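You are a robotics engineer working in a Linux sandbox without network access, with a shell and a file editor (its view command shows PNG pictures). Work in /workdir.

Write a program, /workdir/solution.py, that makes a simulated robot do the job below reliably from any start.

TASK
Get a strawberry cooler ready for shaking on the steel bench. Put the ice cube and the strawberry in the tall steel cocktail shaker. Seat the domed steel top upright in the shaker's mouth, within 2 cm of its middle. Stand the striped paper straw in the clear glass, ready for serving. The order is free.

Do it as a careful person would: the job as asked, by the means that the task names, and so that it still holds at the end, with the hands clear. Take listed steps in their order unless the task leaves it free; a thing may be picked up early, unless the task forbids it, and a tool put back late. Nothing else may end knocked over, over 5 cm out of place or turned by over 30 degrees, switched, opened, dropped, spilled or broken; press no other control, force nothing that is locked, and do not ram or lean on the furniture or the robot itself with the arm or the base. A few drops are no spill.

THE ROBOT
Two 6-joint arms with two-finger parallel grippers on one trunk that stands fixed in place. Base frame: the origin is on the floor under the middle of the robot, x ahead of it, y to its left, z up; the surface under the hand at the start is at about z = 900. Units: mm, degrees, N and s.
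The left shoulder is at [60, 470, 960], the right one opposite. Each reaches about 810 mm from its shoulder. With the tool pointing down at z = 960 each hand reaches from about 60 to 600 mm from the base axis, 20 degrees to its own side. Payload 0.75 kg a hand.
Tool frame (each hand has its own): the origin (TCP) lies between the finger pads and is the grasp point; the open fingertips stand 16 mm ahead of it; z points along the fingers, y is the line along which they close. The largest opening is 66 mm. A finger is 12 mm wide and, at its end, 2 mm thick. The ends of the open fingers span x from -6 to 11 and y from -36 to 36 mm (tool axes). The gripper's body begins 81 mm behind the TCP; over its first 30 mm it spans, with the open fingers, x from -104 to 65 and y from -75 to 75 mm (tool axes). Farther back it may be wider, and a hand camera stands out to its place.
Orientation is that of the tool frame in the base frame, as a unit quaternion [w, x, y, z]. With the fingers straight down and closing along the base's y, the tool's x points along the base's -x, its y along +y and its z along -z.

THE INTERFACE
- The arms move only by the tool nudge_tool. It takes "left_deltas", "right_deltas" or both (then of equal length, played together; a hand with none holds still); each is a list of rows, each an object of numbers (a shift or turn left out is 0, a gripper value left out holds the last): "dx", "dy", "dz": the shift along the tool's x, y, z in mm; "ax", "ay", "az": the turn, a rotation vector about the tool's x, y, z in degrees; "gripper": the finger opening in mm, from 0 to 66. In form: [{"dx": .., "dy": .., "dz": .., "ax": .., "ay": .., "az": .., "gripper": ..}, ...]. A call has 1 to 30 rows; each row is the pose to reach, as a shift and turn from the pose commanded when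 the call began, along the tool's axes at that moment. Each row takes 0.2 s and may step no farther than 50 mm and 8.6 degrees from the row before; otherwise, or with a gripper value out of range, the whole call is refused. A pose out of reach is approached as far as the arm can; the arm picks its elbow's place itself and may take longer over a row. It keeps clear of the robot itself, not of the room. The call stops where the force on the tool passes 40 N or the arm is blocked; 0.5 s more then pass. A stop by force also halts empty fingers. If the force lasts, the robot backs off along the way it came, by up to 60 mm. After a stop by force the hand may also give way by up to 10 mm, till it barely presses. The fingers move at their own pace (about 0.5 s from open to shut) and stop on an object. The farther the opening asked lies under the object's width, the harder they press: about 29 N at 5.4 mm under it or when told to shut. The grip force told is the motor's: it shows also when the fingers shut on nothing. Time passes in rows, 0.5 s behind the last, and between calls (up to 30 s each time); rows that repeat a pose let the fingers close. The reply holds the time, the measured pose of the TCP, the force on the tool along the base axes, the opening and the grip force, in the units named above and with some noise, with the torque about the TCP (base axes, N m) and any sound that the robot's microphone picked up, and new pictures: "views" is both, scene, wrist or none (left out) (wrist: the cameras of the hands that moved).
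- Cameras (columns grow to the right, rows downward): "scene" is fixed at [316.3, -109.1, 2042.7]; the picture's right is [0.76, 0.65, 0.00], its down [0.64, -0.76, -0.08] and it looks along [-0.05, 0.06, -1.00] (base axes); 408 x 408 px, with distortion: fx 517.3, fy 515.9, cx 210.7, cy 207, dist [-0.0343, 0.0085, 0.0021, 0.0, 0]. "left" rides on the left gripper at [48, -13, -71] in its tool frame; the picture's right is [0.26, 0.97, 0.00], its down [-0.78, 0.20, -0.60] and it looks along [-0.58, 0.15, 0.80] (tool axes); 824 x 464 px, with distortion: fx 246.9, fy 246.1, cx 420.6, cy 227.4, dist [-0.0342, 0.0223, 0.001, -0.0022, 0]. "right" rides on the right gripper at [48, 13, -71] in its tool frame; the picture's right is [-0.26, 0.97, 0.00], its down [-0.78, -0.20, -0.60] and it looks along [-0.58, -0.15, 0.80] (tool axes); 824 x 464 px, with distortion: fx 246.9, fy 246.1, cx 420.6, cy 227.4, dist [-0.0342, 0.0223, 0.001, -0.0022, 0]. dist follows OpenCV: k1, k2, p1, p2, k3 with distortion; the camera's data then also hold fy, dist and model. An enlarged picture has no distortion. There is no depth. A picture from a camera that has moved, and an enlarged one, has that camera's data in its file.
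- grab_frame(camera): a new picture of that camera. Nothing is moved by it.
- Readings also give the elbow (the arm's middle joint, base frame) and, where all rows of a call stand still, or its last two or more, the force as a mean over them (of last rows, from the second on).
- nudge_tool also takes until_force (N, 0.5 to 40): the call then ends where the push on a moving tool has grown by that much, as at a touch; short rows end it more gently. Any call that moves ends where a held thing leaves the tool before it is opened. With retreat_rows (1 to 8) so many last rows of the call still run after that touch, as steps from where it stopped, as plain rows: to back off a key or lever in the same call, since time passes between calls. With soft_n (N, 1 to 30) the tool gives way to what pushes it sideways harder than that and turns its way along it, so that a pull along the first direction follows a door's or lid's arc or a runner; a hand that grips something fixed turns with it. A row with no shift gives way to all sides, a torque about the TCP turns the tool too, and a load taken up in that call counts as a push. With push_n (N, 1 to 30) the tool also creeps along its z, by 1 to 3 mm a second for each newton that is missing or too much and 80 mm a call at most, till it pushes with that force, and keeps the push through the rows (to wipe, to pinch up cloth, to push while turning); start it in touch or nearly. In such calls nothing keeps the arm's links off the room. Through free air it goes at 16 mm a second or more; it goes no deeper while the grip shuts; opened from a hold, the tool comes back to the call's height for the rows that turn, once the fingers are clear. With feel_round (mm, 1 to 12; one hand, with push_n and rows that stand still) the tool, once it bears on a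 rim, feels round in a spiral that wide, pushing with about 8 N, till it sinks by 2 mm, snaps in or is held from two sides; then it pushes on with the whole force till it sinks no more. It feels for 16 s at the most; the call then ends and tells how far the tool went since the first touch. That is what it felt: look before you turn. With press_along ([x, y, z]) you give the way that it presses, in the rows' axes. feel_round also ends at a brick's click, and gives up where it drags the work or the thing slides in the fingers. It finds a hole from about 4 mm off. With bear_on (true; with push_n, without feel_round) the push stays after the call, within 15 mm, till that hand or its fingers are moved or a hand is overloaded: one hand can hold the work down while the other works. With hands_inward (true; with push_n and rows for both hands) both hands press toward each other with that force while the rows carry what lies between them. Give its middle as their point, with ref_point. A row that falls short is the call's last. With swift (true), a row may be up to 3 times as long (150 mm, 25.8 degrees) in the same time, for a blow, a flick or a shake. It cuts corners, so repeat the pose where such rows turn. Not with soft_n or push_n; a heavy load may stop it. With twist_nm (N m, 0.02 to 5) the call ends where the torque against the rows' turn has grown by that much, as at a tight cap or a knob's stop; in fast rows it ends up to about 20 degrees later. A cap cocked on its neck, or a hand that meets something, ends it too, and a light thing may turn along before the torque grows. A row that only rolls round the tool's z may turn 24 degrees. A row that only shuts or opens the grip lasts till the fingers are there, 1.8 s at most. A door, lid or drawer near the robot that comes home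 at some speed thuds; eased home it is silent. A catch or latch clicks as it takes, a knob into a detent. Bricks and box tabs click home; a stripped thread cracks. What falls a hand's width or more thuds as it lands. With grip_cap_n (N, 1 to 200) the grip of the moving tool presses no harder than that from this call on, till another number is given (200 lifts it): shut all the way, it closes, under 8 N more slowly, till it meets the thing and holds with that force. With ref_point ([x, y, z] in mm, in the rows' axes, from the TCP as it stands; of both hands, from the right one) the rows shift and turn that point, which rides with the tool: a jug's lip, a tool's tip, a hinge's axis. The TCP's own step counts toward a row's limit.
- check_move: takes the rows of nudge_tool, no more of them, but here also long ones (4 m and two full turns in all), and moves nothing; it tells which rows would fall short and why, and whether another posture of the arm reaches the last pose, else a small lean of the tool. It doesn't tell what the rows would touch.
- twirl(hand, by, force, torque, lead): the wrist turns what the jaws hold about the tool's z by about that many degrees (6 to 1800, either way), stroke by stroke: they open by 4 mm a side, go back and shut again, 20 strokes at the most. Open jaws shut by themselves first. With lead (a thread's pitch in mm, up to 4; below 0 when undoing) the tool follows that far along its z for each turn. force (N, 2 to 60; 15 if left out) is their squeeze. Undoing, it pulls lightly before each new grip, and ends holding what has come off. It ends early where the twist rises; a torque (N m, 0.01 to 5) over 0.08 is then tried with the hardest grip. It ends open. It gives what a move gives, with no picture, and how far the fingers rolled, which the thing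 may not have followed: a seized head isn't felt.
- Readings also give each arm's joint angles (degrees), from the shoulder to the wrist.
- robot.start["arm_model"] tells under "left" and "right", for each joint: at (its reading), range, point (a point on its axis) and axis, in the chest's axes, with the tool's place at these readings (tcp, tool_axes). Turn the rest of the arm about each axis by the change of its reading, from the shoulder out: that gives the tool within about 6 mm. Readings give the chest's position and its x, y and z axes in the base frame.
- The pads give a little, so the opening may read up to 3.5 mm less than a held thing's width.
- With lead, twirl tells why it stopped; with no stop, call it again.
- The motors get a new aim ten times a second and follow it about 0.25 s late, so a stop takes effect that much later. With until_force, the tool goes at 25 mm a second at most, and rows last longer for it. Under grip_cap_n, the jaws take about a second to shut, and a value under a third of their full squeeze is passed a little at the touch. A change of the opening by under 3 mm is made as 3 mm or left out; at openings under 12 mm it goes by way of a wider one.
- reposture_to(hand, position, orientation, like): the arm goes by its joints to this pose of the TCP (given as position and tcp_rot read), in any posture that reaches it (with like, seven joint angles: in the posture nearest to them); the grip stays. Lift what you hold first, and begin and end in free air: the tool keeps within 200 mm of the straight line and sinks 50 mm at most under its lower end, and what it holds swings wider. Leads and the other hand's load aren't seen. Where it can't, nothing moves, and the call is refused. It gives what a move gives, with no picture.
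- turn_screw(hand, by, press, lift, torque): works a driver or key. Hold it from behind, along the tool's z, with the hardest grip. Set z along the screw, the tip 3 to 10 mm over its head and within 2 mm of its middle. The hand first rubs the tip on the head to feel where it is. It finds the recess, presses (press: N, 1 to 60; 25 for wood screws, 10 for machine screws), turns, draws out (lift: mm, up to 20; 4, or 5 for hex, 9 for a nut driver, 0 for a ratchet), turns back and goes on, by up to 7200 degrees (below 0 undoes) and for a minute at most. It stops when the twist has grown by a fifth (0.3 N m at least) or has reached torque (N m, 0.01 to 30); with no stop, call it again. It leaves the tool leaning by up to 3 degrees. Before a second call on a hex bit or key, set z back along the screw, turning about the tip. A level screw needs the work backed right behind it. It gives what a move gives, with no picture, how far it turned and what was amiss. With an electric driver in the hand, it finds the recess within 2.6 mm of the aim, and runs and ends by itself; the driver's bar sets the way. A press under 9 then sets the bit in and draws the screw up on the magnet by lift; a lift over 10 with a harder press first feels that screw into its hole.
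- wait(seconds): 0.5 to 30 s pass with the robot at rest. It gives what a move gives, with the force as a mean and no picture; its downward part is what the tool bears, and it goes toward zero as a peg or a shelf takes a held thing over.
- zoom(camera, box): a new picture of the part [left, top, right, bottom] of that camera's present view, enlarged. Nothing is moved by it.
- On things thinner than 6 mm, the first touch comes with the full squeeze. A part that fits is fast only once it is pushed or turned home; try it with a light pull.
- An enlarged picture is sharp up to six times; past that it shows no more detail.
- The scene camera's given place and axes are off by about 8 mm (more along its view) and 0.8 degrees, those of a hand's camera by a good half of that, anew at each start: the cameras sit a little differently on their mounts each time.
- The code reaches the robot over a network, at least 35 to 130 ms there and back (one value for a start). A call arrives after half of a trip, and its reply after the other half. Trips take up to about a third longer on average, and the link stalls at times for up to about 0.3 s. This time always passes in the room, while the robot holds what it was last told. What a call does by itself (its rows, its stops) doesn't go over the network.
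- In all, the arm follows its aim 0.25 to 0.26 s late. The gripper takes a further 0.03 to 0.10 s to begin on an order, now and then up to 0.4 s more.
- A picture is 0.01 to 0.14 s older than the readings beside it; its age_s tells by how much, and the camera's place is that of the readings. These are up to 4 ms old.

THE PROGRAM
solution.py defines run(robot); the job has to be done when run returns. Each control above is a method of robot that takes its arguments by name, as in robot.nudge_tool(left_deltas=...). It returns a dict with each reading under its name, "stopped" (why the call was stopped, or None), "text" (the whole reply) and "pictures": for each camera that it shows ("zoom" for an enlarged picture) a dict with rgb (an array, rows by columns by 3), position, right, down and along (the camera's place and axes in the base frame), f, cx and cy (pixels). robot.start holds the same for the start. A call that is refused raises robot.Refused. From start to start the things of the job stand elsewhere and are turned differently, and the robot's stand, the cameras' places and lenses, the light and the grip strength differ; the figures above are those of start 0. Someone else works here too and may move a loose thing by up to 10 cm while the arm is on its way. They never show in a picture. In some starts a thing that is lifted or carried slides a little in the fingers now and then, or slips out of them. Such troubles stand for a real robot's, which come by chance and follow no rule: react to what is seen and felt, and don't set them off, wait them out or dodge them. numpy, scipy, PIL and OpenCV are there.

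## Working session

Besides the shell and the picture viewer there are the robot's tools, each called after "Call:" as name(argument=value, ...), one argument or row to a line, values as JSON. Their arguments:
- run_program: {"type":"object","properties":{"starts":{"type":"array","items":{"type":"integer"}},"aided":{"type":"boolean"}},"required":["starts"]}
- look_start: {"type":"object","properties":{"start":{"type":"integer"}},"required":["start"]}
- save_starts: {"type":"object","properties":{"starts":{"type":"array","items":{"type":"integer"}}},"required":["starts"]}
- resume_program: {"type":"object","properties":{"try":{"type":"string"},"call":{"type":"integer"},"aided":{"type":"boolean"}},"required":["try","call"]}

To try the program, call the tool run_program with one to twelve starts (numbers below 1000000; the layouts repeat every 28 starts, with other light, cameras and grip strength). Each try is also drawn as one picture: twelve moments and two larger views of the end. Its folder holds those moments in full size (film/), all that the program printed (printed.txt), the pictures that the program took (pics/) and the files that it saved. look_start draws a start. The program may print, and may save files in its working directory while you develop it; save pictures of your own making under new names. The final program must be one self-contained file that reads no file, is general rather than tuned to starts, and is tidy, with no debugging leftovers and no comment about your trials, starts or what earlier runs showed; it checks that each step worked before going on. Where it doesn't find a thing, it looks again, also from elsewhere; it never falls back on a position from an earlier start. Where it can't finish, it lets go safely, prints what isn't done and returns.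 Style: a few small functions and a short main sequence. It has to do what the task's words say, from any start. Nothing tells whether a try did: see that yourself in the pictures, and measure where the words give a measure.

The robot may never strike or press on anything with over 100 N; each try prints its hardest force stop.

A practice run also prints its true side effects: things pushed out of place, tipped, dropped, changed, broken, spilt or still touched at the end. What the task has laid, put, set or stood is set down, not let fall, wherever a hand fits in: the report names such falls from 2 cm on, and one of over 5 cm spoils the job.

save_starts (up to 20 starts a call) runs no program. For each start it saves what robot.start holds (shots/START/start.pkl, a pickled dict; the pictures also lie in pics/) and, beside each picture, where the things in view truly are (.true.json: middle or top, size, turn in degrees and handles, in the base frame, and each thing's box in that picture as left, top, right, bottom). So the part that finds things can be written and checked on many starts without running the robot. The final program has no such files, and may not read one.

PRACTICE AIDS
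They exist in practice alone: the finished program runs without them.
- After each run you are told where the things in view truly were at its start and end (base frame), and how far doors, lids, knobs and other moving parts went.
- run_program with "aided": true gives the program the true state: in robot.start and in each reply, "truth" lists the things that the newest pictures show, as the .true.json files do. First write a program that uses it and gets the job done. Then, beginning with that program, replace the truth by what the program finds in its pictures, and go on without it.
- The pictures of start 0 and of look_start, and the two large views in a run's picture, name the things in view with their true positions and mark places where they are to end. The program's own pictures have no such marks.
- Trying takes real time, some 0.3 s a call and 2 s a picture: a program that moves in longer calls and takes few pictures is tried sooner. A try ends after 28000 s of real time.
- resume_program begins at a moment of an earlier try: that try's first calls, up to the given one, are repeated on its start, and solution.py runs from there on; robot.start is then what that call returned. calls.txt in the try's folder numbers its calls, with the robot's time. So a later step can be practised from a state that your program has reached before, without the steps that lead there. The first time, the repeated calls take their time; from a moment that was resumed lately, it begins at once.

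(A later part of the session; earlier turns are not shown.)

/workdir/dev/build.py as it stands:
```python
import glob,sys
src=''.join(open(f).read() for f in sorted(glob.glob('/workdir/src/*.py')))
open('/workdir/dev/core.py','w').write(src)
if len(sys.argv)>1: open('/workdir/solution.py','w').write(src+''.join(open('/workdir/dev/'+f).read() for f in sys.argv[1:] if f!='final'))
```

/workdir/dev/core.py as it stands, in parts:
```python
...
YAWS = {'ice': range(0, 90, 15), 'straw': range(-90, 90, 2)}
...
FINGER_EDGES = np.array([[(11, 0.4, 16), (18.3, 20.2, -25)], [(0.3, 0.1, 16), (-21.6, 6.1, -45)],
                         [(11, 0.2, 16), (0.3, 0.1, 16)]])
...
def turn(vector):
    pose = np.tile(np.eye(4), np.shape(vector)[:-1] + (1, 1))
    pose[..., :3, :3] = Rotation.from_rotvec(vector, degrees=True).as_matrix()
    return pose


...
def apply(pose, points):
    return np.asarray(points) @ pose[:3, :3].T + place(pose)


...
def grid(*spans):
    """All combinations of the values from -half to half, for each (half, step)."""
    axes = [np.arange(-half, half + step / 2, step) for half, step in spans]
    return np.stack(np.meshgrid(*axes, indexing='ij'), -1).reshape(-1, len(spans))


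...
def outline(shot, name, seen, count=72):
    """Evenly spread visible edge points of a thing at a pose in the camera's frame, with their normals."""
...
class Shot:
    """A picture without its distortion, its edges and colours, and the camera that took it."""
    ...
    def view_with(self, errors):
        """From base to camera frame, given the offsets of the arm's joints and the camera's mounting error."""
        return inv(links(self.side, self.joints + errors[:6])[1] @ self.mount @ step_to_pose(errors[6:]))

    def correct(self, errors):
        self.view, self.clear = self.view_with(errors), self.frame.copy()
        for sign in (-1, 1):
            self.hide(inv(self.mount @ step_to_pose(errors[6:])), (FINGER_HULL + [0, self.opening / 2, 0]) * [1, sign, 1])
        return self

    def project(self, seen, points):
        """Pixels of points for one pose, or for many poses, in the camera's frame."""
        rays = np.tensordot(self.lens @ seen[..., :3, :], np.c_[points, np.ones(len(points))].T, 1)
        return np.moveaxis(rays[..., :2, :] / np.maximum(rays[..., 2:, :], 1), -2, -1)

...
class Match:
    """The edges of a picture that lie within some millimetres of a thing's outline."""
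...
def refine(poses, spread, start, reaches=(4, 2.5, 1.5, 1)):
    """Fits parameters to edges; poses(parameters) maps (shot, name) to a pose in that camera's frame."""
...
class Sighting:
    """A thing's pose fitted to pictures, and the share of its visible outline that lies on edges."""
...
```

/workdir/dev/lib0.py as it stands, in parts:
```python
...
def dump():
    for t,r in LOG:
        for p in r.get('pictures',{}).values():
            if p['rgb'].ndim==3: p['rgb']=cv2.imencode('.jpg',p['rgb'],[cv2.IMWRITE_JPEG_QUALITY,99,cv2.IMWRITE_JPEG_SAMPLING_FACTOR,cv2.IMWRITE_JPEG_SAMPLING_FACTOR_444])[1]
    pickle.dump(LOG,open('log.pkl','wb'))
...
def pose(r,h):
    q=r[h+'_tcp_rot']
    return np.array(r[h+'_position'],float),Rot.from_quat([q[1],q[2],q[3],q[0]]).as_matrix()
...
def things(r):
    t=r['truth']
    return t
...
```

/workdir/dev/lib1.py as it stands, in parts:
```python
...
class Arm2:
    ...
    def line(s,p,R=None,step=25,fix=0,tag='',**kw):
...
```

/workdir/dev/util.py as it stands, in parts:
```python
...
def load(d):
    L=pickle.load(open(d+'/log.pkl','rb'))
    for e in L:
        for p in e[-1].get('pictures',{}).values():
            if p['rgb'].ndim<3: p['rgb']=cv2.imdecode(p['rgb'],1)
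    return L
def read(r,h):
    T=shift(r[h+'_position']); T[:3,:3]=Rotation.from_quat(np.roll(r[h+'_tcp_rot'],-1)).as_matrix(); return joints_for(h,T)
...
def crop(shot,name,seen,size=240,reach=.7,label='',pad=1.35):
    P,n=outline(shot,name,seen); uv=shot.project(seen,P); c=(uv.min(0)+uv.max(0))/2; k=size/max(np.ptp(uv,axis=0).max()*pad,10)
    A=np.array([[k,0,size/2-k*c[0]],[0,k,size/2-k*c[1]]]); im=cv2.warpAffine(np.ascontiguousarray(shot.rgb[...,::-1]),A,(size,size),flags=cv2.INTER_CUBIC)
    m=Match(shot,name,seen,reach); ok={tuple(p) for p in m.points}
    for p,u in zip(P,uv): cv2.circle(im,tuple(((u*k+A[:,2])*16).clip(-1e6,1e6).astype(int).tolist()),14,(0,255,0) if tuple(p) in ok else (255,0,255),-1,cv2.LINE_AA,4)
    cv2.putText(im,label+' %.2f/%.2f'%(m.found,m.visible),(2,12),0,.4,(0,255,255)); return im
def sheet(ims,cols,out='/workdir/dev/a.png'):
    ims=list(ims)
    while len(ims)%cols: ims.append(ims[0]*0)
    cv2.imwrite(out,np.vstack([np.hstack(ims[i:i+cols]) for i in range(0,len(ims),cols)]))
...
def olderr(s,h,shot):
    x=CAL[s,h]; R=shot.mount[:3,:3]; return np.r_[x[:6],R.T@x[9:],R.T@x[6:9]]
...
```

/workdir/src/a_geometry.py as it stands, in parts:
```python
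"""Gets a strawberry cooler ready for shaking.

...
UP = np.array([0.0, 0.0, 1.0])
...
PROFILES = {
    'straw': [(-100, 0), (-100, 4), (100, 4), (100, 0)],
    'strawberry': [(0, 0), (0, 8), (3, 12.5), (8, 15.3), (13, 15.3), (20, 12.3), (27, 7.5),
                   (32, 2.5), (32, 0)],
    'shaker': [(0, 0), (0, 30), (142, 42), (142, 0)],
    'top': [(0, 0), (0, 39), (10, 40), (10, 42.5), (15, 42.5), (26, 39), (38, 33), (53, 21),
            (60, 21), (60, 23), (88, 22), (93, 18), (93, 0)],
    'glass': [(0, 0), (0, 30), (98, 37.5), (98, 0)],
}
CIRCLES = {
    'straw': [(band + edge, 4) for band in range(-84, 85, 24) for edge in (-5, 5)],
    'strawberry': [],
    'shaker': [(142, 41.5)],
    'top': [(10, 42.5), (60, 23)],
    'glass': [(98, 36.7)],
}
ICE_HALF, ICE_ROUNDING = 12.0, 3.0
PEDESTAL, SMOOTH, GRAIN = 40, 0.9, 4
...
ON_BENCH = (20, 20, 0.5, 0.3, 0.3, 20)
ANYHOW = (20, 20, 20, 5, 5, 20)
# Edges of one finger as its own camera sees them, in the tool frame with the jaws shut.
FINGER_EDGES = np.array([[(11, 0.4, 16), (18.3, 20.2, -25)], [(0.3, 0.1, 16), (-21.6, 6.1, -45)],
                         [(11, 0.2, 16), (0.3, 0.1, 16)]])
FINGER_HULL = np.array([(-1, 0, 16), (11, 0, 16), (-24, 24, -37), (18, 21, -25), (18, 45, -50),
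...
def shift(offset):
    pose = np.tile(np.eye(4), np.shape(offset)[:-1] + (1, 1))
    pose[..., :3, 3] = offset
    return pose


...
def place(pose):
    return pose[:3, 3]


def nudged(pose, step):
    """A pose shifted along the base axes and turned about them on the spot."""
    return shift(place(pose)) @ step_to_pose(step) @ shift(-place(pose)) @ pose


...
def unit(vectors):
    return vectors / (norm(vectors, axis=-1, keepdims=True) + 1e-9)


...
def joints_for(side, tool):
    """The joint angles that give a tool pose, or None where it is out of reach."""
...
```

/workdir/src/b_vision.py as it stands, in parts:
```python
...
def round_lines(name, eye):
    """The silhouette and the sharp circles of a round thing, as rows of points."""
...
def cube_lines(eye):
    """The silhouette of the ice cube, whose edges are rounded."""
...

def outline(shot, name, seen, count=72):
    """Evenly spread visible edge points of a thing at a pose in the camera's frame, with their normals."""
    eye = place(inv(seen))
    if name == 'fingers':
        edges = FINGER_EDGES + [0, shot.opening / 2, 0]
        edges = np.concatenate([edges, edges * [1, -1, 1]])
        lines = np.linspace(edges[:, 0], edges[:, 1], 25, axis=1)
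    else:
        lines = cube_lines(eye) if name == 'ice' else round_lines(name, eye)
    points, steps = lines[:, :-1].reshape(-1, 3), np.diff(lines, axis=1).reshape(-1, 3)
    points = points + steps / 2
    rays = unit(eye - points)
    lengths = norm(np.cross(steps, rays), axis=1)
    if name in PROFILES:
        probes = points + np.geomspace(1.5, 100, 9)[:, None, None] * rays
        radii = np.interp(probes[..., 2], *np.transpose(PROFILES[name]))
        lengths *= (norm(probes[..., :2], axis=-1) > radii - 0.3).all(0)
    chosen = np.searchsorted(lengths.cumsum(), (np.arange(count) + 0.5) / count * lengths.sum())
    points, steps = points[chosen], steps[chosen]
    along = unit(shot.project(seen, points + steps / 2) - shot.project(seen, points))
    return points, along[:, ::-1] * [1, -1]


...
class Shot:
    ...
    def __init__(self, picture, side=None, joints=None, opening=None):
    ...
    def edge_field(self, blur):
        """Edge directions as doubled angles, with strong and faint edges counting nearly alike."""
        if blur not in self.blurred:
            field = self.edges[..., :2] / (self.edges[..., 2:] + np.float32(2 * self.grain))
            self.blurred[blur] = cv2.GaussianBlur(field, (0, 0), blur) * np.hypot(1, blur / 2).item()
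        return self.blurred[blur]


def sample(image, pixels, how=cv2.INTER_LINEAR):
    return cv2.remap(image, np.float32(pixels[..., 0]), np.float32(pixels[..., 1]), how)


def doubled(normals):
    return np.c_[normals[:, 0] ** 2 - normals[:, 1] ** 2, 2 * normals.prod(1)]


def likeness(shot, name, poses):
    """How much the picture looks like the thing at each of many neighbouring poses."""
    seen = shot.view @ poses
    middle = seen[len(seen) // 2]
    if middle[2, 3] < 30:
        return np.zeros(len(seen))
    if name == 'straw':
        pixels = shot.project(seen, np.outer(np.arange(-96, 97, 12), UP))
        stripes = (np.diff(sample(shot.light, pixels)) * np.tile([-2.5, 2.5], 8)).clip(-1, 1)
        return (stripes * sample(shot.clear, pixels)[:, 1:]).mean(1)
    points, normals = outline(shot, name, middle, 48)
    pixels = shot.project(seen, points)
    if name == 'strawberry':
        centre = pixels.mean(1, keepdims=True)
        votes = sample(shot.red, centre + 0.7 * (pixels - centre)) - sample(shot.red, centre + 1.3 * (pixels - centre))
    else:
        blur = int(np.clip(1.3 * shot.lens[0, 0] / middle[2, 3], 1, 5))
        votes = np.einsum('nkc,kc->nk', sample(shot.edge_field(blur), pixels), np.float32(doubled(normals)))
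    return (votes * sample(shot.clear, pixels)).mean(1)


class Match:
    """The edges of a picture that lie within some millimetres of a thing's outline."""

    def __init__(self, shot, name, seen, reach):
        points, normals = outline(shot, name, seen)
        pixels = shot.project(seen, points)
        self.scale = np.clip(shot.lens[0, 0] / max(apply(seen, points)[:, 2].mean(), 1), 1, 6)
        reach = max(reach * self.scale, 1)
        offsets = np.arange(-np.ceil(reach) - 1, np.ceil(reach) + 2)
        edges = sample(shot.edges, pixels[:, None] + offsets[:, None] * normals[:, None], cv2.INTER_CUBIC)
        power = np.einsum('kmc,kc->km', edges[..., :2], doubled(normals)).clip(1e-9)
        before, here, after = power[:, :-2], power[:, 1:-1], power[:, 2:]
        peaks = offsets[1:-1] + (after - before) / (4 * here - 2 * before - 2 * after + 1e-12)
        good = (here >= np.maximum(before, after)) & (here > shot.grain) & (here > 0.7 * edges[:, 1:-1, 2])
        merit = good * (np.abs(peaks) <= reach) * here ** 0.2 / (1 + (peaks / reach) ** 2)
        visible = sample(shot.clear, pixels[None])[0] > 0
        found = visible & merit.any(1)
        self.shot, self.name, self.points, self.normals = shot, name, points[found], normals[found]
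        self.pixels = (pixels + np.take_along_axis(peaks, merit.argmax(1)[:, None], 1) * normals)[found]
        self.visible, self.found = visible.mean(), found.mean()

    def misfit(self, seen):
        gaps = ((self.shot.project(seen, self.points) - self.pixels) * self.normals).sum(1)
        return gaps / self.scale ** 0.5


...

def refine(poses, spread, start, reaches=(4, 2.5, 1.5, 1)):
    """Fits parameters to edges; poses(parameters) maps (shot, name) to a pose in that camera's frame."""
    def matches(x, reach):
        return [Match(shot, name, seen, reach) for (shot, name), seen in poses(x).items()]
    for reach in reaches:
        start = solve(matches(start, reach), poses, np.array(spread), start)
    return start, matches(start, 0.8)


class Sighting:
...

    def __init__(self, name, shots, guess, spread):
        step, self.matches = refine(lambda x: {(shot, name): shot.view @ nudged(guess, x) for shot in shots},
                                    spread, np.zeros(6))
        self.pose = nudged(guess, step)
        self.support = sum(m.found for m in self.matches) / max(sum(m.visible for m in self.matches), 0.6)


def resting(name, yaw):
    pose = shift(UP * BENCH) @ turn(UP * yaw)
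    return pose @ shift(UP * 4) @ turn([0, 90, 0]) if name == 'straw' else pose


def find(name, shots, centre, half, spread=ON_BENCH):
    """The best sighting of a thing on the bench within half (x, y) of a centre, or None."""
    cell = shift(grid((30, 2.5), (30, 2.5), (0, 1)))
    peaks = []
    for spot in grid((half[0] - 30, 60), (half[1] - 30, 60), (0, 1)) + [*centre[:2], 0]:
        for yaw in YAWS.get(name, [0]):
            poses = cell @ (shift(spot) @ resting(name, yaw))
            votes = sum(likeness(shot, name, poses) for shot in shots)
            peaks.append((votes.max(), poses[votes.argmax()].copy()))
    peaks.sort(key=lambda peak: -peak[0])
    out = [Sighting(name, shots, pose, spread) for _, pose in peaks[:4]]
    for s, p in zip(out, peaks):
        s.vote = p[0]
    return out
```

```bash
cd /workdir && cat > src/c_calib.py <<'E'


# ---------------------------------------------------------------- calibration

def arm_errors(x, side):
    return x[:12] if side == 'left' else x[12:24]


def bundle(shots, things):
    """The spread of the errors of both arms and of the things' places, and the poses that follow from them."""
    def poses(x):
        views = {shot: shot.view_with(arm_errors(x, shot.side)) for shot in shots}
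        moved = {name: nudged(things[name], np.insert(step, 2, np.zeros(3)))
                 for name, step in zip(things, x[24:].reshape(-1, 3))}
        return {(shot, name): views[shot] @ moved[name] for shot in shots for name in things}
    return poses, np.array(ARM_SPREAD * 2 + (30, 30, 10) * len(things))
E
python3 - <<'E'
s=open('/workdir/src/a_geometry.py').read()
s=s.replace("ANYHOW = (20, 20, 20, 5, 5, 20)\n","ANYHOW = (20, 20, 20, 5, 5, 20)\n# How far the six joint readings, and the place and axes of a hand's camera, may be off.\nARM_SPREAD = (1, 1, 1, 2.5, 2.5, 2.5, 6, 6, 8, 0.45, 0.45, 0.45)\n")
open('/workdir/src/a_geometry.py','w').write(s)
E
cat > dev/t3.py <<'E'
# shape fitting with bundle-adjusted views
from util import *
import collections
R=collections.defaultdict(list); out={}
for s in (0,2,4,9,15):
    V,T=views(s); t=time.time()
    x0=np.r_[olderr(s,'left',V[0]),olderr(s,'right',V[-1]),np.zeros(18)]
    poses,spread=bundle(V,T); spread[24:]=np.tile([.1,.1,1],6)
    x,M=refine(poses,spread,x0,(2,1.5)); out[s]=x
    print(s,'%.0fs'%(time.time()-t),(x-x0)[:24],x[24:].reshape(-1,3)[:,:2].ravel())
    for (sh,n),seen in poses(x).items():
        sh.correct(arm_errors(x,sh.side)); m=Match(sh,n,seen,2.5)
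        if m.visible<.6: continue
        P=m.points; uv=sh.project(seen,P); gap=((m.pixels-uv)*m.normals).sum(1)
        dr=((sh.project(seen,P+unit(P*[1,1,0]))-uv)*m.normals).sum(1); dz=((sh.project(seen,P+UP)-uv)*m.normals).sum(1)
        R[n].append(np.c_[P[:,2],norm(P[:,:2],axis=1),gap,dr,dz])
    for rr in(2,3,4,5,6):
      for hh in (11.5,12):
        core.ICE_ROUNDING=rr; core.ICE_HALF=hh; print('%.2f'%Sighting('ice',V,T['ice'],ON_BENCH).support,end=' ')
    core.ICE_ROUNDING=4; print()
pickle.dump(({n:np.vstack(v) for n,v in R.items()},out),open('dev/shape.pkl','wb'))
E
python3 dev/t3.py
cat > dev/t4.py <<'E'
from util import *
R,_=pickle.load(open('dev/shape.pkl','rb')); ims=[]
for n,k in(('strawberry',22),('top',8),('glass',8),('shaker',5.8)):
    z,r,g,dr,dz=R[n].T; w=g/(dr**2+dz**2); im=np.full((900,420,3),255,np.uint8); f=lambda z,r:(int(20+r*k),int(870-z*k))
    for a in range(0,150,5 if k>10 else 10): cv2.line(im,f(a,0),f(a,70),(220,220,220)); cv2.line(im,f(0,a),f(150,a),(220,220,220)); cv2.putText(im,str(a),f(a,0),0,.4,0)
    for zz,rr in zip(z+w*dz,r+w*dr): cv2.circle(im,f(zz,rr),0,(0,0,0),-1)
    cv2.polylines(im,[np.array([f(*p) for p in PROFILES[n]])],False,(0,0,255)); ims.append(im)
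sheet(ims,4)
z,r,g,dr,dz=R['straw'].T
for c in np.unique(np.r_[[c[0] for c in CIRCLES['straw']],-100,100]):
    m=(abs(z-c)<1e-6)&(abs(dz)>abs(dr)); print(c,m.sum(),np.median(g[m]/dz[m]).round(2),end='; ')
m=abs(dz)<.1*abs(dr); print(np.median(g[m]/dr[m]))
E
python3 dev/t4.py
```

```text
0 2s [-0.  -0.2 -0.1  0.   0.  -0.1 -1.  -2.2  1.5  0.1  0.2  0.1 -0.1 -0.  -0.1  0.   0.1 -0.1  0.7 -0.4  0.1  0.1 -0.1 -0.1] [-0.3 -0.1 -0.   0.1  0.2  0.1  0.  -0.1  0.3  0.1 -0.  -0. ]
0.98 0.89 1.00 1.00 0.98 1.00 0.68 1.00 0.55 0.96 
2 2s [-0.1 -0.5  0.8  0.3 -0.4  0.3 -1.1 -0.1 -0.7 -0.1  0.2  0.2 -0.1 -0.3  0.4  0.2 -0.2 -0.2  0.5  0.6  0.4  0.1 -0.   0. ] [-0.2 -0.3  0.3  0.1 -0.1  0.2  0.1  0.1 -0.1  0.  -0.   0.1]
0.86 0.56 0.91 0.72 0.91 0.84 0.83 0.86 0.75 0.85 
4 2s [ 0.  -0.1 -0.2  0.   0.2  0.   0.1 -0.8  1.8  0.2  0.1  0.  -0.2  0.4 -0.4  0.2  0.4 -0.   1.3  0.7 -0.8  0.  -0.1 -0.1] [-0.1 -0.   0.3  0.2 -0.3 -0.2 -0.1 -0.   0.2  0.1 -0.  -0. ]
0.76 0.45 0.80 0.56 0.83 0.65 0.76 0.69 0.74 0.72 
9 2s [ 0.1  0.2 -0.3 -0.1  0.2  0.2  0.3 -0.2  0.2  0.1 -0.  -0.   0.1 -0.1  0.1 -0.1 -0.   0.1 -1.6 -0.1  1.1  0.1  0.2  0.2] [-0.   0.   0.1  0.1 -0.1  0.1  0.  -0.   0.2 -0.4 -0.2  0.1]
0.68 0.38 0.75 0.52 0.73 0.67 0.69 0.70 0.55 0.72 
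15 2s [ 0.   0.1 -0.2  0.1  0.1  0.2 -0.   1.8  0.1  0.4  0.1  0.1 -0.   0.1 -0.2 -0.   0.2 -0.3  0.3  0.  -0.2 -0.  -0.   0.1] [ 0.  -0.   0.1  0.1  0.  -0.2  0.   0.2  0.3 -0.1 -0.2  0.2]
0.92 0.68 0.96 0.87 0.89 0.93 0.76 0.97 0.65 0.86 
-100 25 -0.11; -89 28 0.58; -79 47 0.14; -65 50 0.57; -55 68 0.15; -41 69 0.26; -31 55 -0.08; -17 85 0.35; -7 69 -0.07; 7 70 0.33; 17 77 -0.16; 31 54 0.36; 41 54 -0.13; 55 100 0.21; 65 20 -0.57; 79 20 0.22; 89 89 -0.53; 100 52 -0.12; 0.027086300525922688
```

View /workdir/dev/a.png

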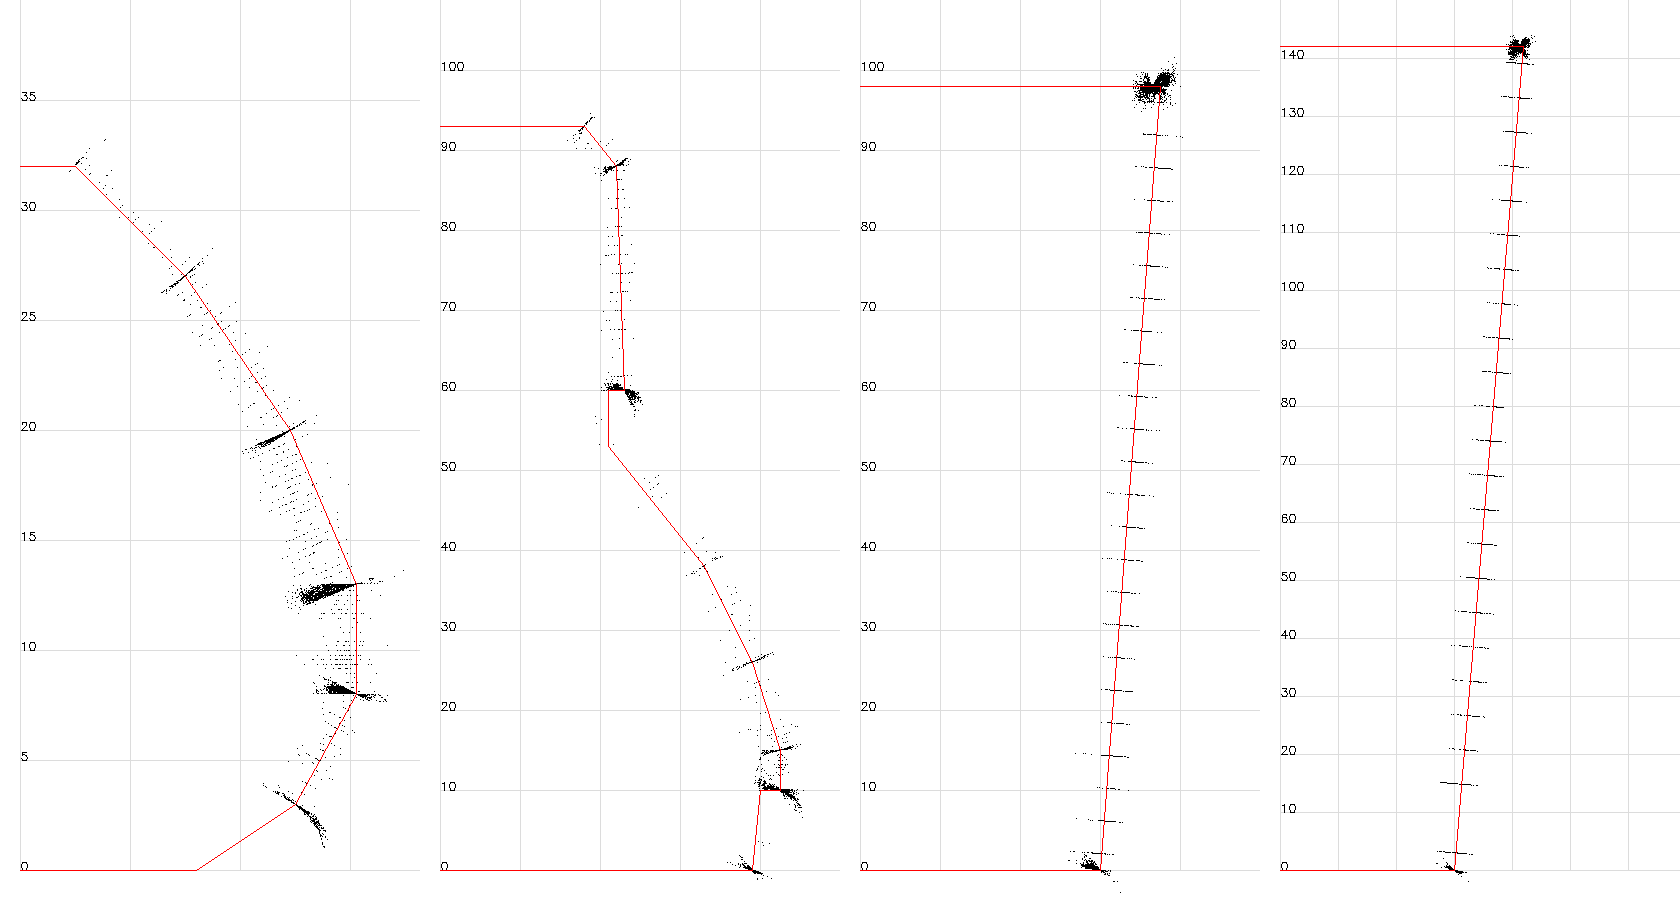

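```bash
cd /workdir && python3 - <<'E'
import sys; sys.path.insert(0,'dev')
from util import *
R,_=pickle.load(open('dev/shape.pkl','rb'))
for n in('strawberry','glass','shaker','top'):
    z,r,g,dr,dz=R[n].T; w=g/(dr**2+dz**2)
    print(n,[(float(c),np.median((w*dr)[m]).round(1).item(),np.median((w*dz)[m]).round(1).item()) for c in np.unique(z.round(1)) for m in[z.round(1)==c] if m.sum()>(90 if n in('glass','shaker') else 40)][::3 if n in('glass','shaker') else 1])
print(glob.glob('runs/019_start0/pics/*zoom.png'))
a=[cv2.imread(f'runs/019_start0/pics/{k}_zoom.png') for k in('082','094')]
print(a[0].shape,open('runs/019_start0/pics/082_zoom.json').read())
sheet([cv2.resize(x[:,150:680],None,fx=1.7,fy=1.7,interpolation=cv2.INTER_CUBIC) for x in a],2)
E
```

```text
strawberry [(3.0, 0.4, -0.3), (8.0, -0.2, 0.0), (13.0, -1.3, -0.3), (20.0, -0.7, -0.4), (27.0, -0.1, -0.1)]
glass [(0.0, -0.8, 0.3)]
shaker [(0.0, -0.0, 0.0), (142.0, -0.0, 0.1)]
top [(0.0, -0.0, 0.0), (10.0, -0.0, 0.0), (15.0, 0.3, 0.0), (26.0, 0.2, 0.1), (60.0, 0.1, -0.0), (88.0, -0.0, -0.0), (93.0, -0.1, -0.1)]
['runs/019_start0/pics/183_zoom.png', 'runs/019_start0/pics/118_zoom.png', 'runs/019_start0/pics/094_zoom.png', 'runs/019_start0/pics/105_zoom.png', 'runs/019_start0/pics/131_zoom.png', 'runs/019_start0/pics/170_zoom.png', 'runs/019_start0/pics/196_zoom.png', 'runs/019_start0/pics/157_zoom.png', 'runs/019_start0/pics/082_zoom.png', 'runs/019_start0/pics/144_zoom.png']
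(460, 824, 3) {"position": [208.4, 168.6, 1109.5], "right": [0.596, 0.7775, -0.2007], "down": [0.3044, 0.0125, 0.9525], "along": [0.743, -0.6289, -0.2292], "f": 850.2, "cx": 526.0, "cy": 126.9, "age_s": 0.112}
```

View /workdir/dev/a.png

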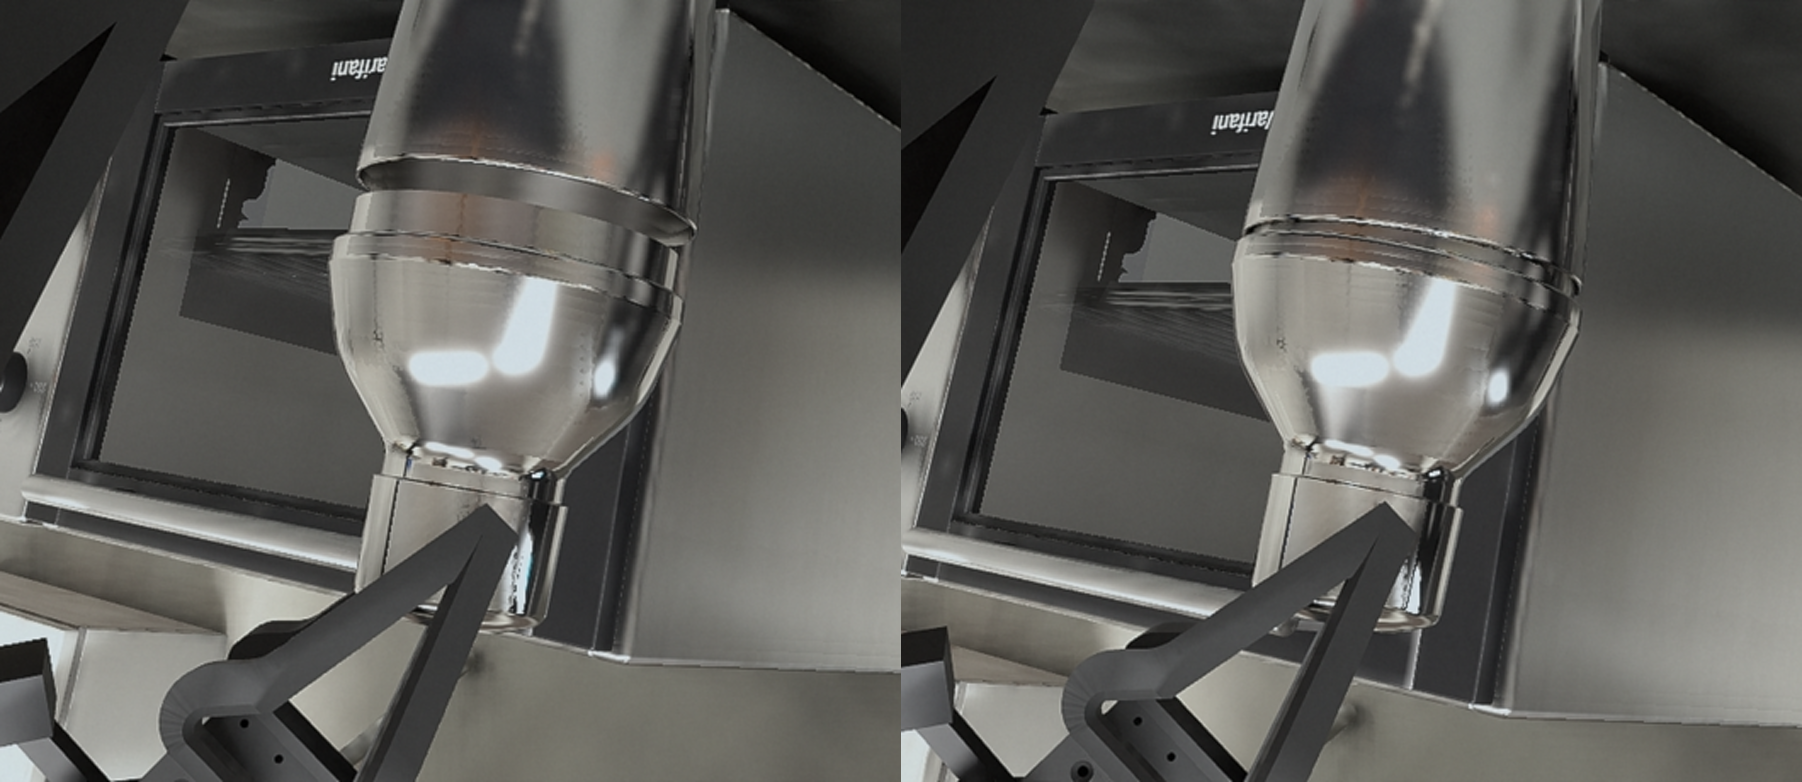

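```bash
cd /workdir && python3 - <<'E'
s=open('src/a_geometry.py').read()
s=s.replace("""[(0, 0), (0, 8), (3, 12.5), (8, 15.3), (13, 15.3), (20, 12.3), (27, 7.5),
                   (32, 2.5), (32, 0)]""","[(0, 0), (0, 9), (3, 13), (8, 15.1), (13, 14), (20, 11.4), (27, 7.4), (32, 2.5), (32, 0)]")
s=s.replace("'glass': [(0, 0), (0, 30)","'glass': [(0, 0), (0, 29)").replace("12.0, 3.0","11.8, 4.5").replace("'top': [(10, 42.5), (60, 23)]","'top': [(10, 42.5), (15, 42.5), (60, 23)]").replace("(-5, 5)","(-4.8, 4.8)")
open('src/a_geometry.py','w').write(s)
E
cat > dev/t5.py <<'E'
from util import *
_,X=pickle.load(open('dev/shape.pkl','rb')); V,T=views(0,sel=slice(0,1)); mount=V[0].mount; ims=[]; RR={'top':[],'shaker':[]}
for k in('082','105','131','157','183'):
    p=json.load(open(f'runs/019_start0/pics/{k}_zoom.json')); p['rgb']=cv2.imread(f'runs/019_start0/pics/{k}_zoom.png')[...,::-1]
    q=joints_for('left',inv(Shot(p).view)@inv(mount)); sh=Shot(p,'left',q,66).correct(X[0][:12]); sh.rgb=p['rgb']
    for n,g in(('top',shift([447,-80,1048.6])),('shaker',shift([448,-79,900.]))):
        o=Sighting(n,[sh],g,(1,1,3,2,2,1) if n=='top' else (1,1,1,.2,.2,1)); print(k,n,place(o.pose),np.degrees(o.pose[:2,2]),round(o.support,2))
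        seen=sh.view@o.pose
        if k=='082': ims.append(crop(sh,n,seen,size=800,pad=1.15))
        core.outline.__defaults__=(600,); m=Match(sh,n,seen,1.5); core.outline.__defaults__=(72,)
        P=m.points; uv=sh.project(seen,P); gap=((m.pixels-uv)*m.normals).sum(1)
        dr=((sh.project(seen,P+unit(P*[1,1,0]))-uv)*m.normals).sum(1); dz=((sh.project(seen,P+UP)-uv)*m.normals).sum(1)
        RR[n].append(np.c_[P[:,2],norm(P[:,:2],axis=1),gap,dr,dz])
ims=ims[:1]
for n,k,z0 in(('top',8,0),('shaker',8,60)):
    z,r,g,dr,dz=np.vstack(RR[n]).T; w=g/(dr**2+dz**2); im=np.full((800,420,3),255,np.uint8); f=lambda z,r:(int(20+r*k),int(780-(z-z0)*k))
    for a in range(0,150,5): cv2.line(im,f(a,0),f(a,70),(220,220,220)); cv2.line(im,f(0,a),f(150,a),(220,220,220)); cv2.putText(im,str(a),f(a,0),0,.4,0)
    for zz,rr in zip(z+w*dz,r+w*dr): cv2.circle(im,f(zz,rr),0,(0,0,0),-1)
    cv2.polylines(im,[np.array([f(*p) for p in PROFILES[n]])],False,(0,0,255)); ims.append(im)
    side=abs(dr)>abs(dz)*.7
    print(n,[(int(c),np.median((g/dr)[m]).round(1).item()) for c in range(1,145,3) for m in[side&(abs(z-c)<1.5)] if m.sum()>8])
    print(n,[(float(c),np.median((g/dz)[m]).round(1).item()) for c in np.unique(z.round(1)) for m in[~side&(abs(z-c)<.05)] if m.sum()>30])
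sheet(ims,3)
E
python3 dev/t5.py
```

```text
082 top [ 447.3  -79.8 1049.7] [ 1.2 -0.3] 0.68
082 shaker [449.  -78.5 900.7] [0.1 0. ] 0.49
105 top [ 447.4  -79.9 1049.8] [ 0.9 -0.8] 0.31
105 shaker [448.2 -79.4 899.9] [ 0.1 -0.1] 0.33
131 top [ 447.5  -79.7 1049.1] [ 1.9 -1.2] 0.29
131 shaker [448.7 -78.4 899.9] [ 0.1 -0. ] 0.28
157 top [ 447.   -79.4 1047.3] [-0.7  0.4] 0.33
157 shaker [447.9 -78.6 898.4] [-0.  0.] 0.43
183 top [ 446.2  -80.5 1046.7] [-0.   0.7] 0.46
183 shaker [448.4 -78.3 899. ] [ 0. -0.] 0.37
top [(1, 0.1), (4, -0.3), (7, 0.0), (10, -0.4), (13, -0.3), (16, 0.0), (19, 0.1), (22, -0.0), (25, 0.0), (28, 0.1), (31, -0.3), (34, 0.1), (37, -0.2), (40, 0.0), (43, 0.1), (46, 0.1), (49, 0.0), (52, 0.1), (55, 0.1), (58, 0.1), (61, -0.5), (64, -0.4), (67, -0.4), (70, -0.2), (73, -0.1), (76, 0.7), (79, -0.1), (82, -0.1), (85, -0.0), (88, 0.3), (91, -0.2)]
top [(0.0, -0.0), (10.0, 0.0), (15.0, 0.1), (60.0, 0.0), (93.0, -0.5)]
shaker [(73, 0.7), (79, 0.3), (85, 0.0), (91, 0.6), (97, 0.2), (103, 0.0), (109, -0.1), (115, -0.1), (121, 0.3), (127, 0.3), (133, -0.2), (139, -0.3), (142, -0.4)]
shaker [(142.0, 0.0)]
```

View /workdir/dev/a.png

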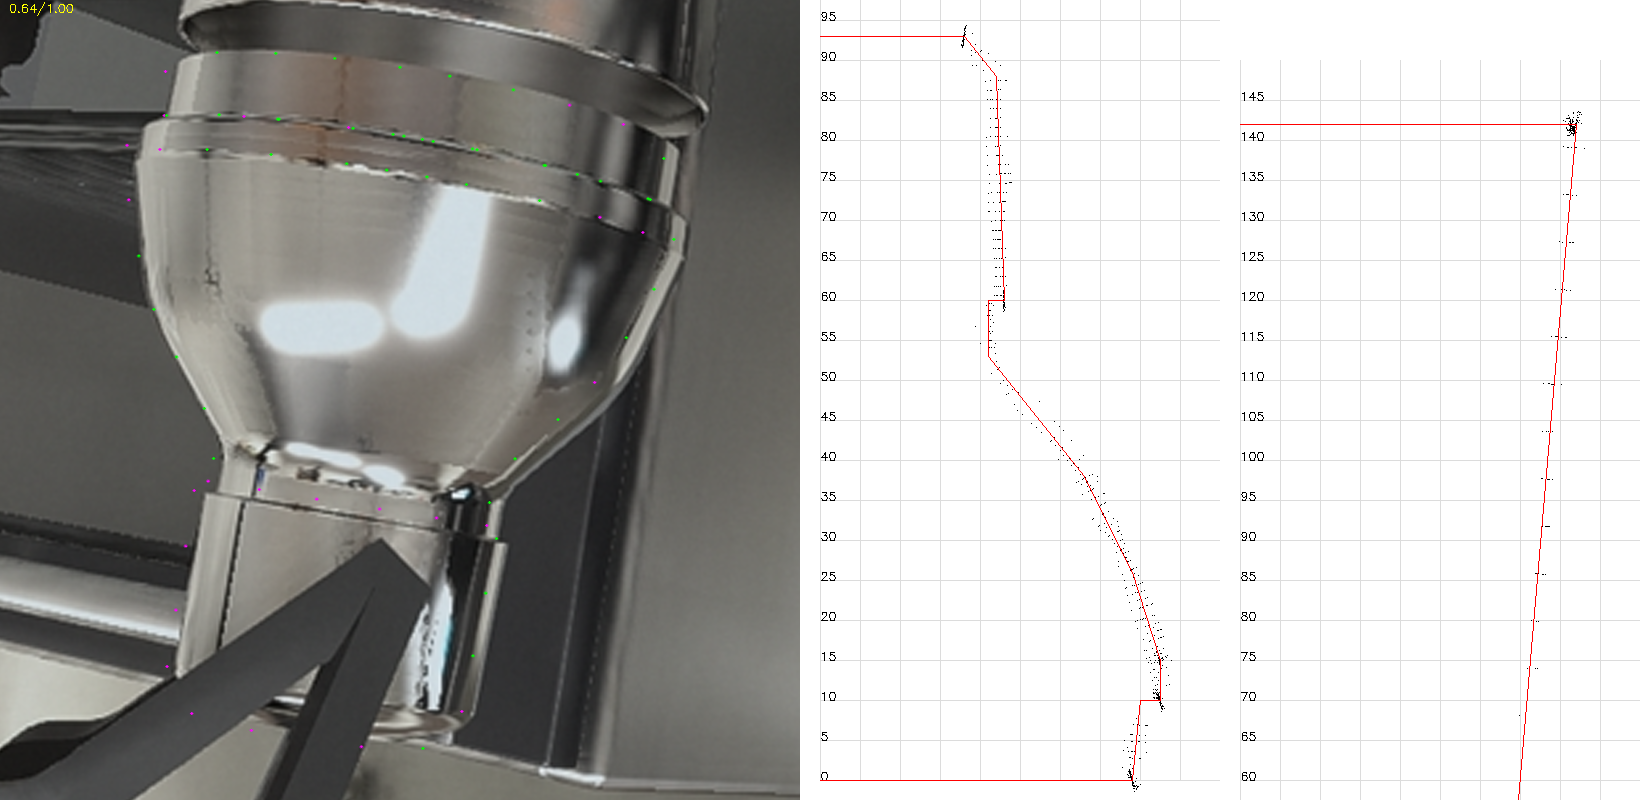

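```bash
cd /workdir && python3 - <<'E'
s=open('src/b_vision.py').read()
s=s.replace("def outline(shot, name, seen, count=72):","def outline(shot, name, seen, count):")
s=s.replace('''    if name == 'fingers':
        edges = FINGER_EDGES + [0, shot.opening / 2, 0]
        edges = np.concatenate([edges, edges * [1, -1, 1]])
        lines = np.linspace(edges[:, 0], edges[:, 1], 25, axis=1)
    else:
        lines = cube_lines(eye) if name == 'ice' else round_lines(name, eye)
''','''    lines = cube_lines(eye) if name == 'ice' else round_lines(name, eye)
''')
a=s.index('def likeness'); b=s.index('class Match')
s=s[:a]+'''def likeness(shot, name, poses, step):
    """How much the picture looks like the thing at each of many poses, a step apart."""
    seen = shot.view @ poses
    middle = seen[len(seen) // 2]
    if middle[2, 3] < 30:
        return np.zeros(len(seen))
    if name == 'straw':
        pixels = shot.project(seen, np.outer(np.arange(-96, 97, 12), UP))
        light = sample(shot.light, pixels)
        bands = (np.minimum(light[:, :-1:2], light[:, 2::2]) - light[:, 1::2]) / 0.4
        return (bands.clip(-1, 1) * sample(shot.clear, pixels)[:, 1::2]).mean(1)
    points, normals = outline(shot, name, middle, int(120 / step))
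    pixels = shot.project(seen, points)
    blur = int(np.clip(0.5 * step * shot.lens[0, 0] / middle[2, 3], 1, 5))
    votes = np.einsum('nkc,kc->nk', sample(shot.edge_field(blur), pixels), np.float32(doubled(normals)))
    if name in ('ice', 'strawberry'):
        outward = 0.2 * (pixels - pixels.mean(1, keepdims=True))
        tone, contrast = (shot.light, 0.08) if name == 'ice' else (shot.red, 0.5)
        votes = votes / 2 + ((sample(tone, pixels - outward) - sample(tone, pixels + outward)) / contrast).clip(-1, 1) / 2
    return (votes * sample(shot.clear, pixels)).mean(1)


'''+s[b:]
s=s.replace('''        points, normals = outline(shot, name, seen)
        pixels = shot.project(seen, points)
        self.scale = np.clip(shot.lens[0, 0] / max(apply(seen, points)[:, 2].mean(), 1), 1, 6)
''','''        self.scale = np.clip(shot.lens[0, 0] / max(seen[2, 3], 1), 1, 5)
        points, normals = outline(shot, name, seen, int(80 * self.scale))
        pixels = shot.project(seen, points)
''')
s=s.replace("def __init__(self, name, shots, guess, spread):","def __init__(self, name, shots, guess, spread, reaches=(4, 2.5, 1.5, 1)):").replace("spread, np.zeros(6))","spread, np.zeros(6), reaches)").replace("def refine(poses, spread, start, reaches=(4, 2.5, 1.5, 1)):","def refine(poses, spread, start, reaches):")
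a=s.index('def find')
s=s[:a]+'''def likeliest(name, shots, poses, step):
    votes = sum(likeness(shot, name, poses, step) for shot in shots)
    return votes.max(), poses[votes.argmax()].copy()


def find(name, shots, centre, half, spread=ON_BENCH):
    """The best sighting of a thing on the bench within half (x, y) of a centre, or None."""
    cell = shift(grid((30, 2.5), (30, 2.5), (0, 1)))
    spots = grid((half[0] - 30, 60), (half[1] - 30, 60), (0, 1)) + [*centre[:2], 0]
    peaks = [likeliest(name, shots, cell @ (shift(spot) @ resting(name, yaw)), 2.5)
             for spot in spots for yaw in YAWS.get(name, [0])]
    peaks.sort(key=lambda peak: -peak[0])
    out = [Sighting(name, shots, pose, spread) for _, pose in peaks[:4]]
    for s, p in zip(out, peaks):
        s.vote = p[0]
    return out


def pinpoint(name, shots, guess, half, rise, tilt):
    """A close sighting of a steel thing near a guess; searching first keeps it off the reflections."""
    for step, share in ((2, 1), (1, 0.4), (0.6, 0.2)):
        moves = shift(grid((half * share, step), (half * share, step), (rise * share, step)))
        guess = likeliest(name, shots, moves @ guess, step)[1]
        turns = turn(grid((tilt * share, step / 2), (tilt * share, step / 2), (0, 1)))
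        guess = likeliest(name, shots, guess @ shift(UP * 25) @ turns @ shift(UP * -25), step)[1]
    return Sighting(name, shots, guess, (5, 5, 5, tilt + 0.2, tilt + 0.2, 1), (1.2, 0.8, 0.6))
'''
open('src/b_vision.py','w').write(s)
s=open('dev/util.py').read()
s=s.replace("P,n=outline(shot,name,seen);","m=Match(shot,name,seen,reach); P,n=outline(shot,name,seen,int(80*m.scale));")
open('dev/util.py','w').write(s)
s=open('dev/t5.py').read()
s=s.replace("o=Sighting(n,[sh],g,(1,1,3,2,2,1) if n=='top' else (1,1,1,.2,.2,1))","o=pinpoint(n,[sh],g,10,8,4) if n=='top' else pinpoint(n,[sh],g,8,4,0)").replace("core.outline.__defaults__=(600,);","").replace("; core.outline.__defaults__=(72,)","")
open('dev/t5.py','w').write(s)
E
time python3 dev/t5.py
```

```text
  File "/workdir/dev/t5.py", line 10
    m=Match(sh,n,seen,1.5)
IndentationError: unexpected indent

real	0m0.021s
user	0m0.021s
sys	0m0.000s
```

View /workdir/dev/a.png

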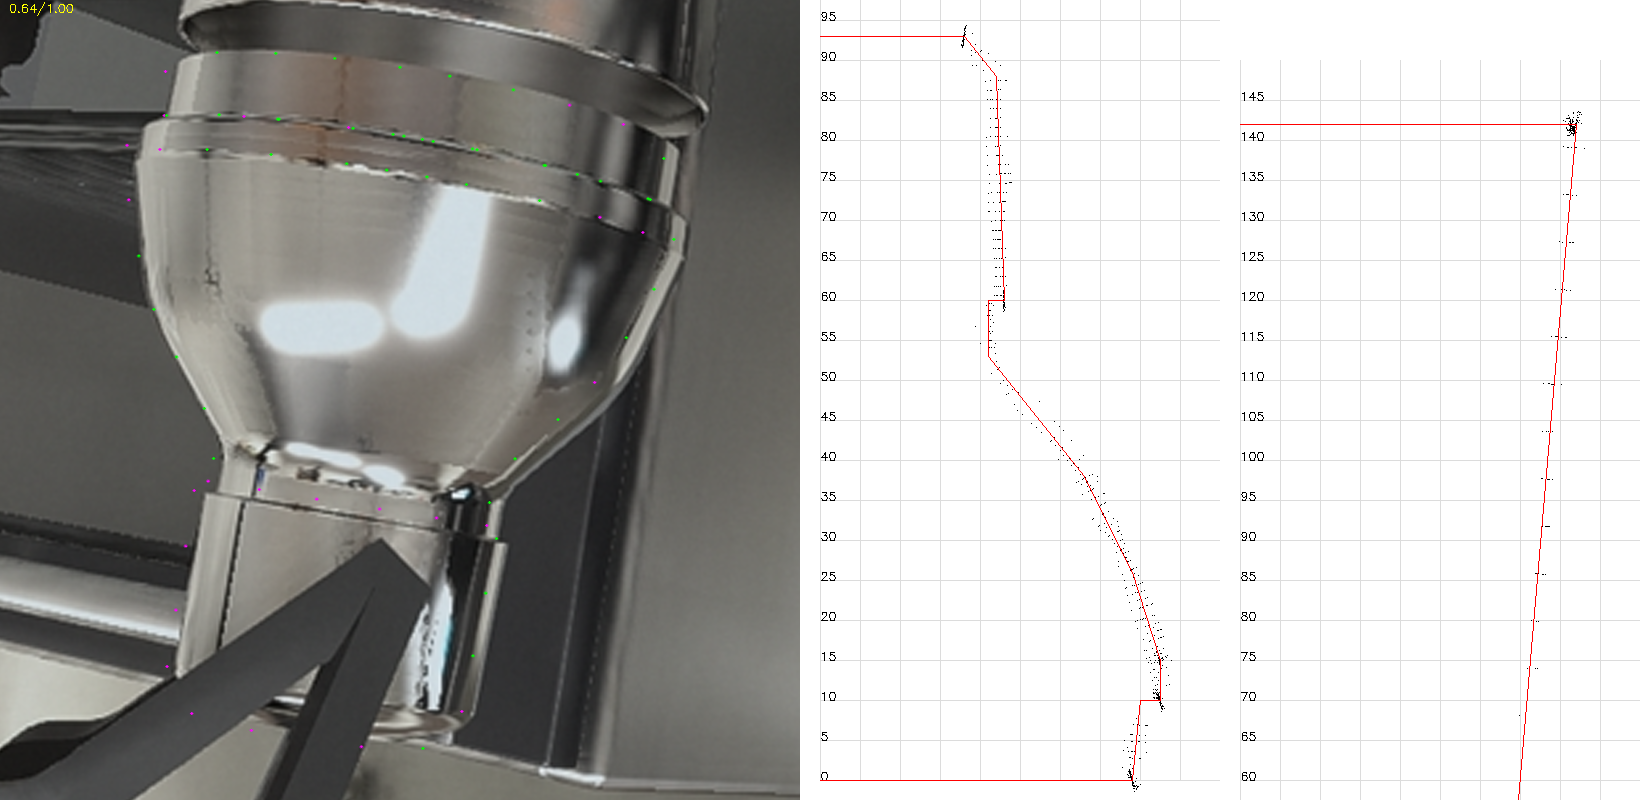

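```bash
cd /workdir && sed -i 's/^         m=Match/        m=Match/' dev/t5.py && time python3 dev/t5.py
```

```text
082 top [ 445.2  -74.  1051.6] [-0.3 -0.1] 0.78
082 shaker [456.1 -87.2 897.4] [0.1 0. ] 0.48
105 top [ 454.5  -79.3 1039.4] [-4.1  2.7] 0.66
105 shaker [455.4 -83.5 899.6] [0.1 0.1] 0.5
131 top [ 449.5  -69.7 1038.4] [-1.7 -0.4] 0.71
131 shaker [458.6 -82.9 901.1] [ 0.1 -0. ] 0.5
157 top [ 442.2  -81.6 1038.6] [-0.5 -0.6] 0.62
157 shaker [443.  -82.  906.5] [0.2 0.1] 0.5
183 top [ 440.6  -84.9 1039. ] [-0.3 -0.6] 0.52
183 shaker [443.8 -74.9 897. ] [ 0.1 -0.1] 0.43
top [(1, 0.2), (10, 0.2), (16, -0.3), (22, -0.0), (28, -0.1), (31, 0.4), (37, 0.1), (40, -0.0), (46, 0.3), (49, 0.2), (52, 0.2), (64, -0.3), (70, -0.3), (76, -0.2)]
top [(0.0, -0.4), (10.0, 0.0), (15.0, 0.0), (60.0, 0.0)]
shaker [(79, 0.0), (85, 0.2), (91, 0.2), (97, 0.0), (103, 0.1), (109, -0.1), (115, 0.0), (121, -0.0), (127, -0.0), (133, -0.1), (139, -0.7), (142, 0.0)]
shaker [(142.0, 0.0)]
real	0m1.260s
user	0m1.945s
sys	0m0.095s
```

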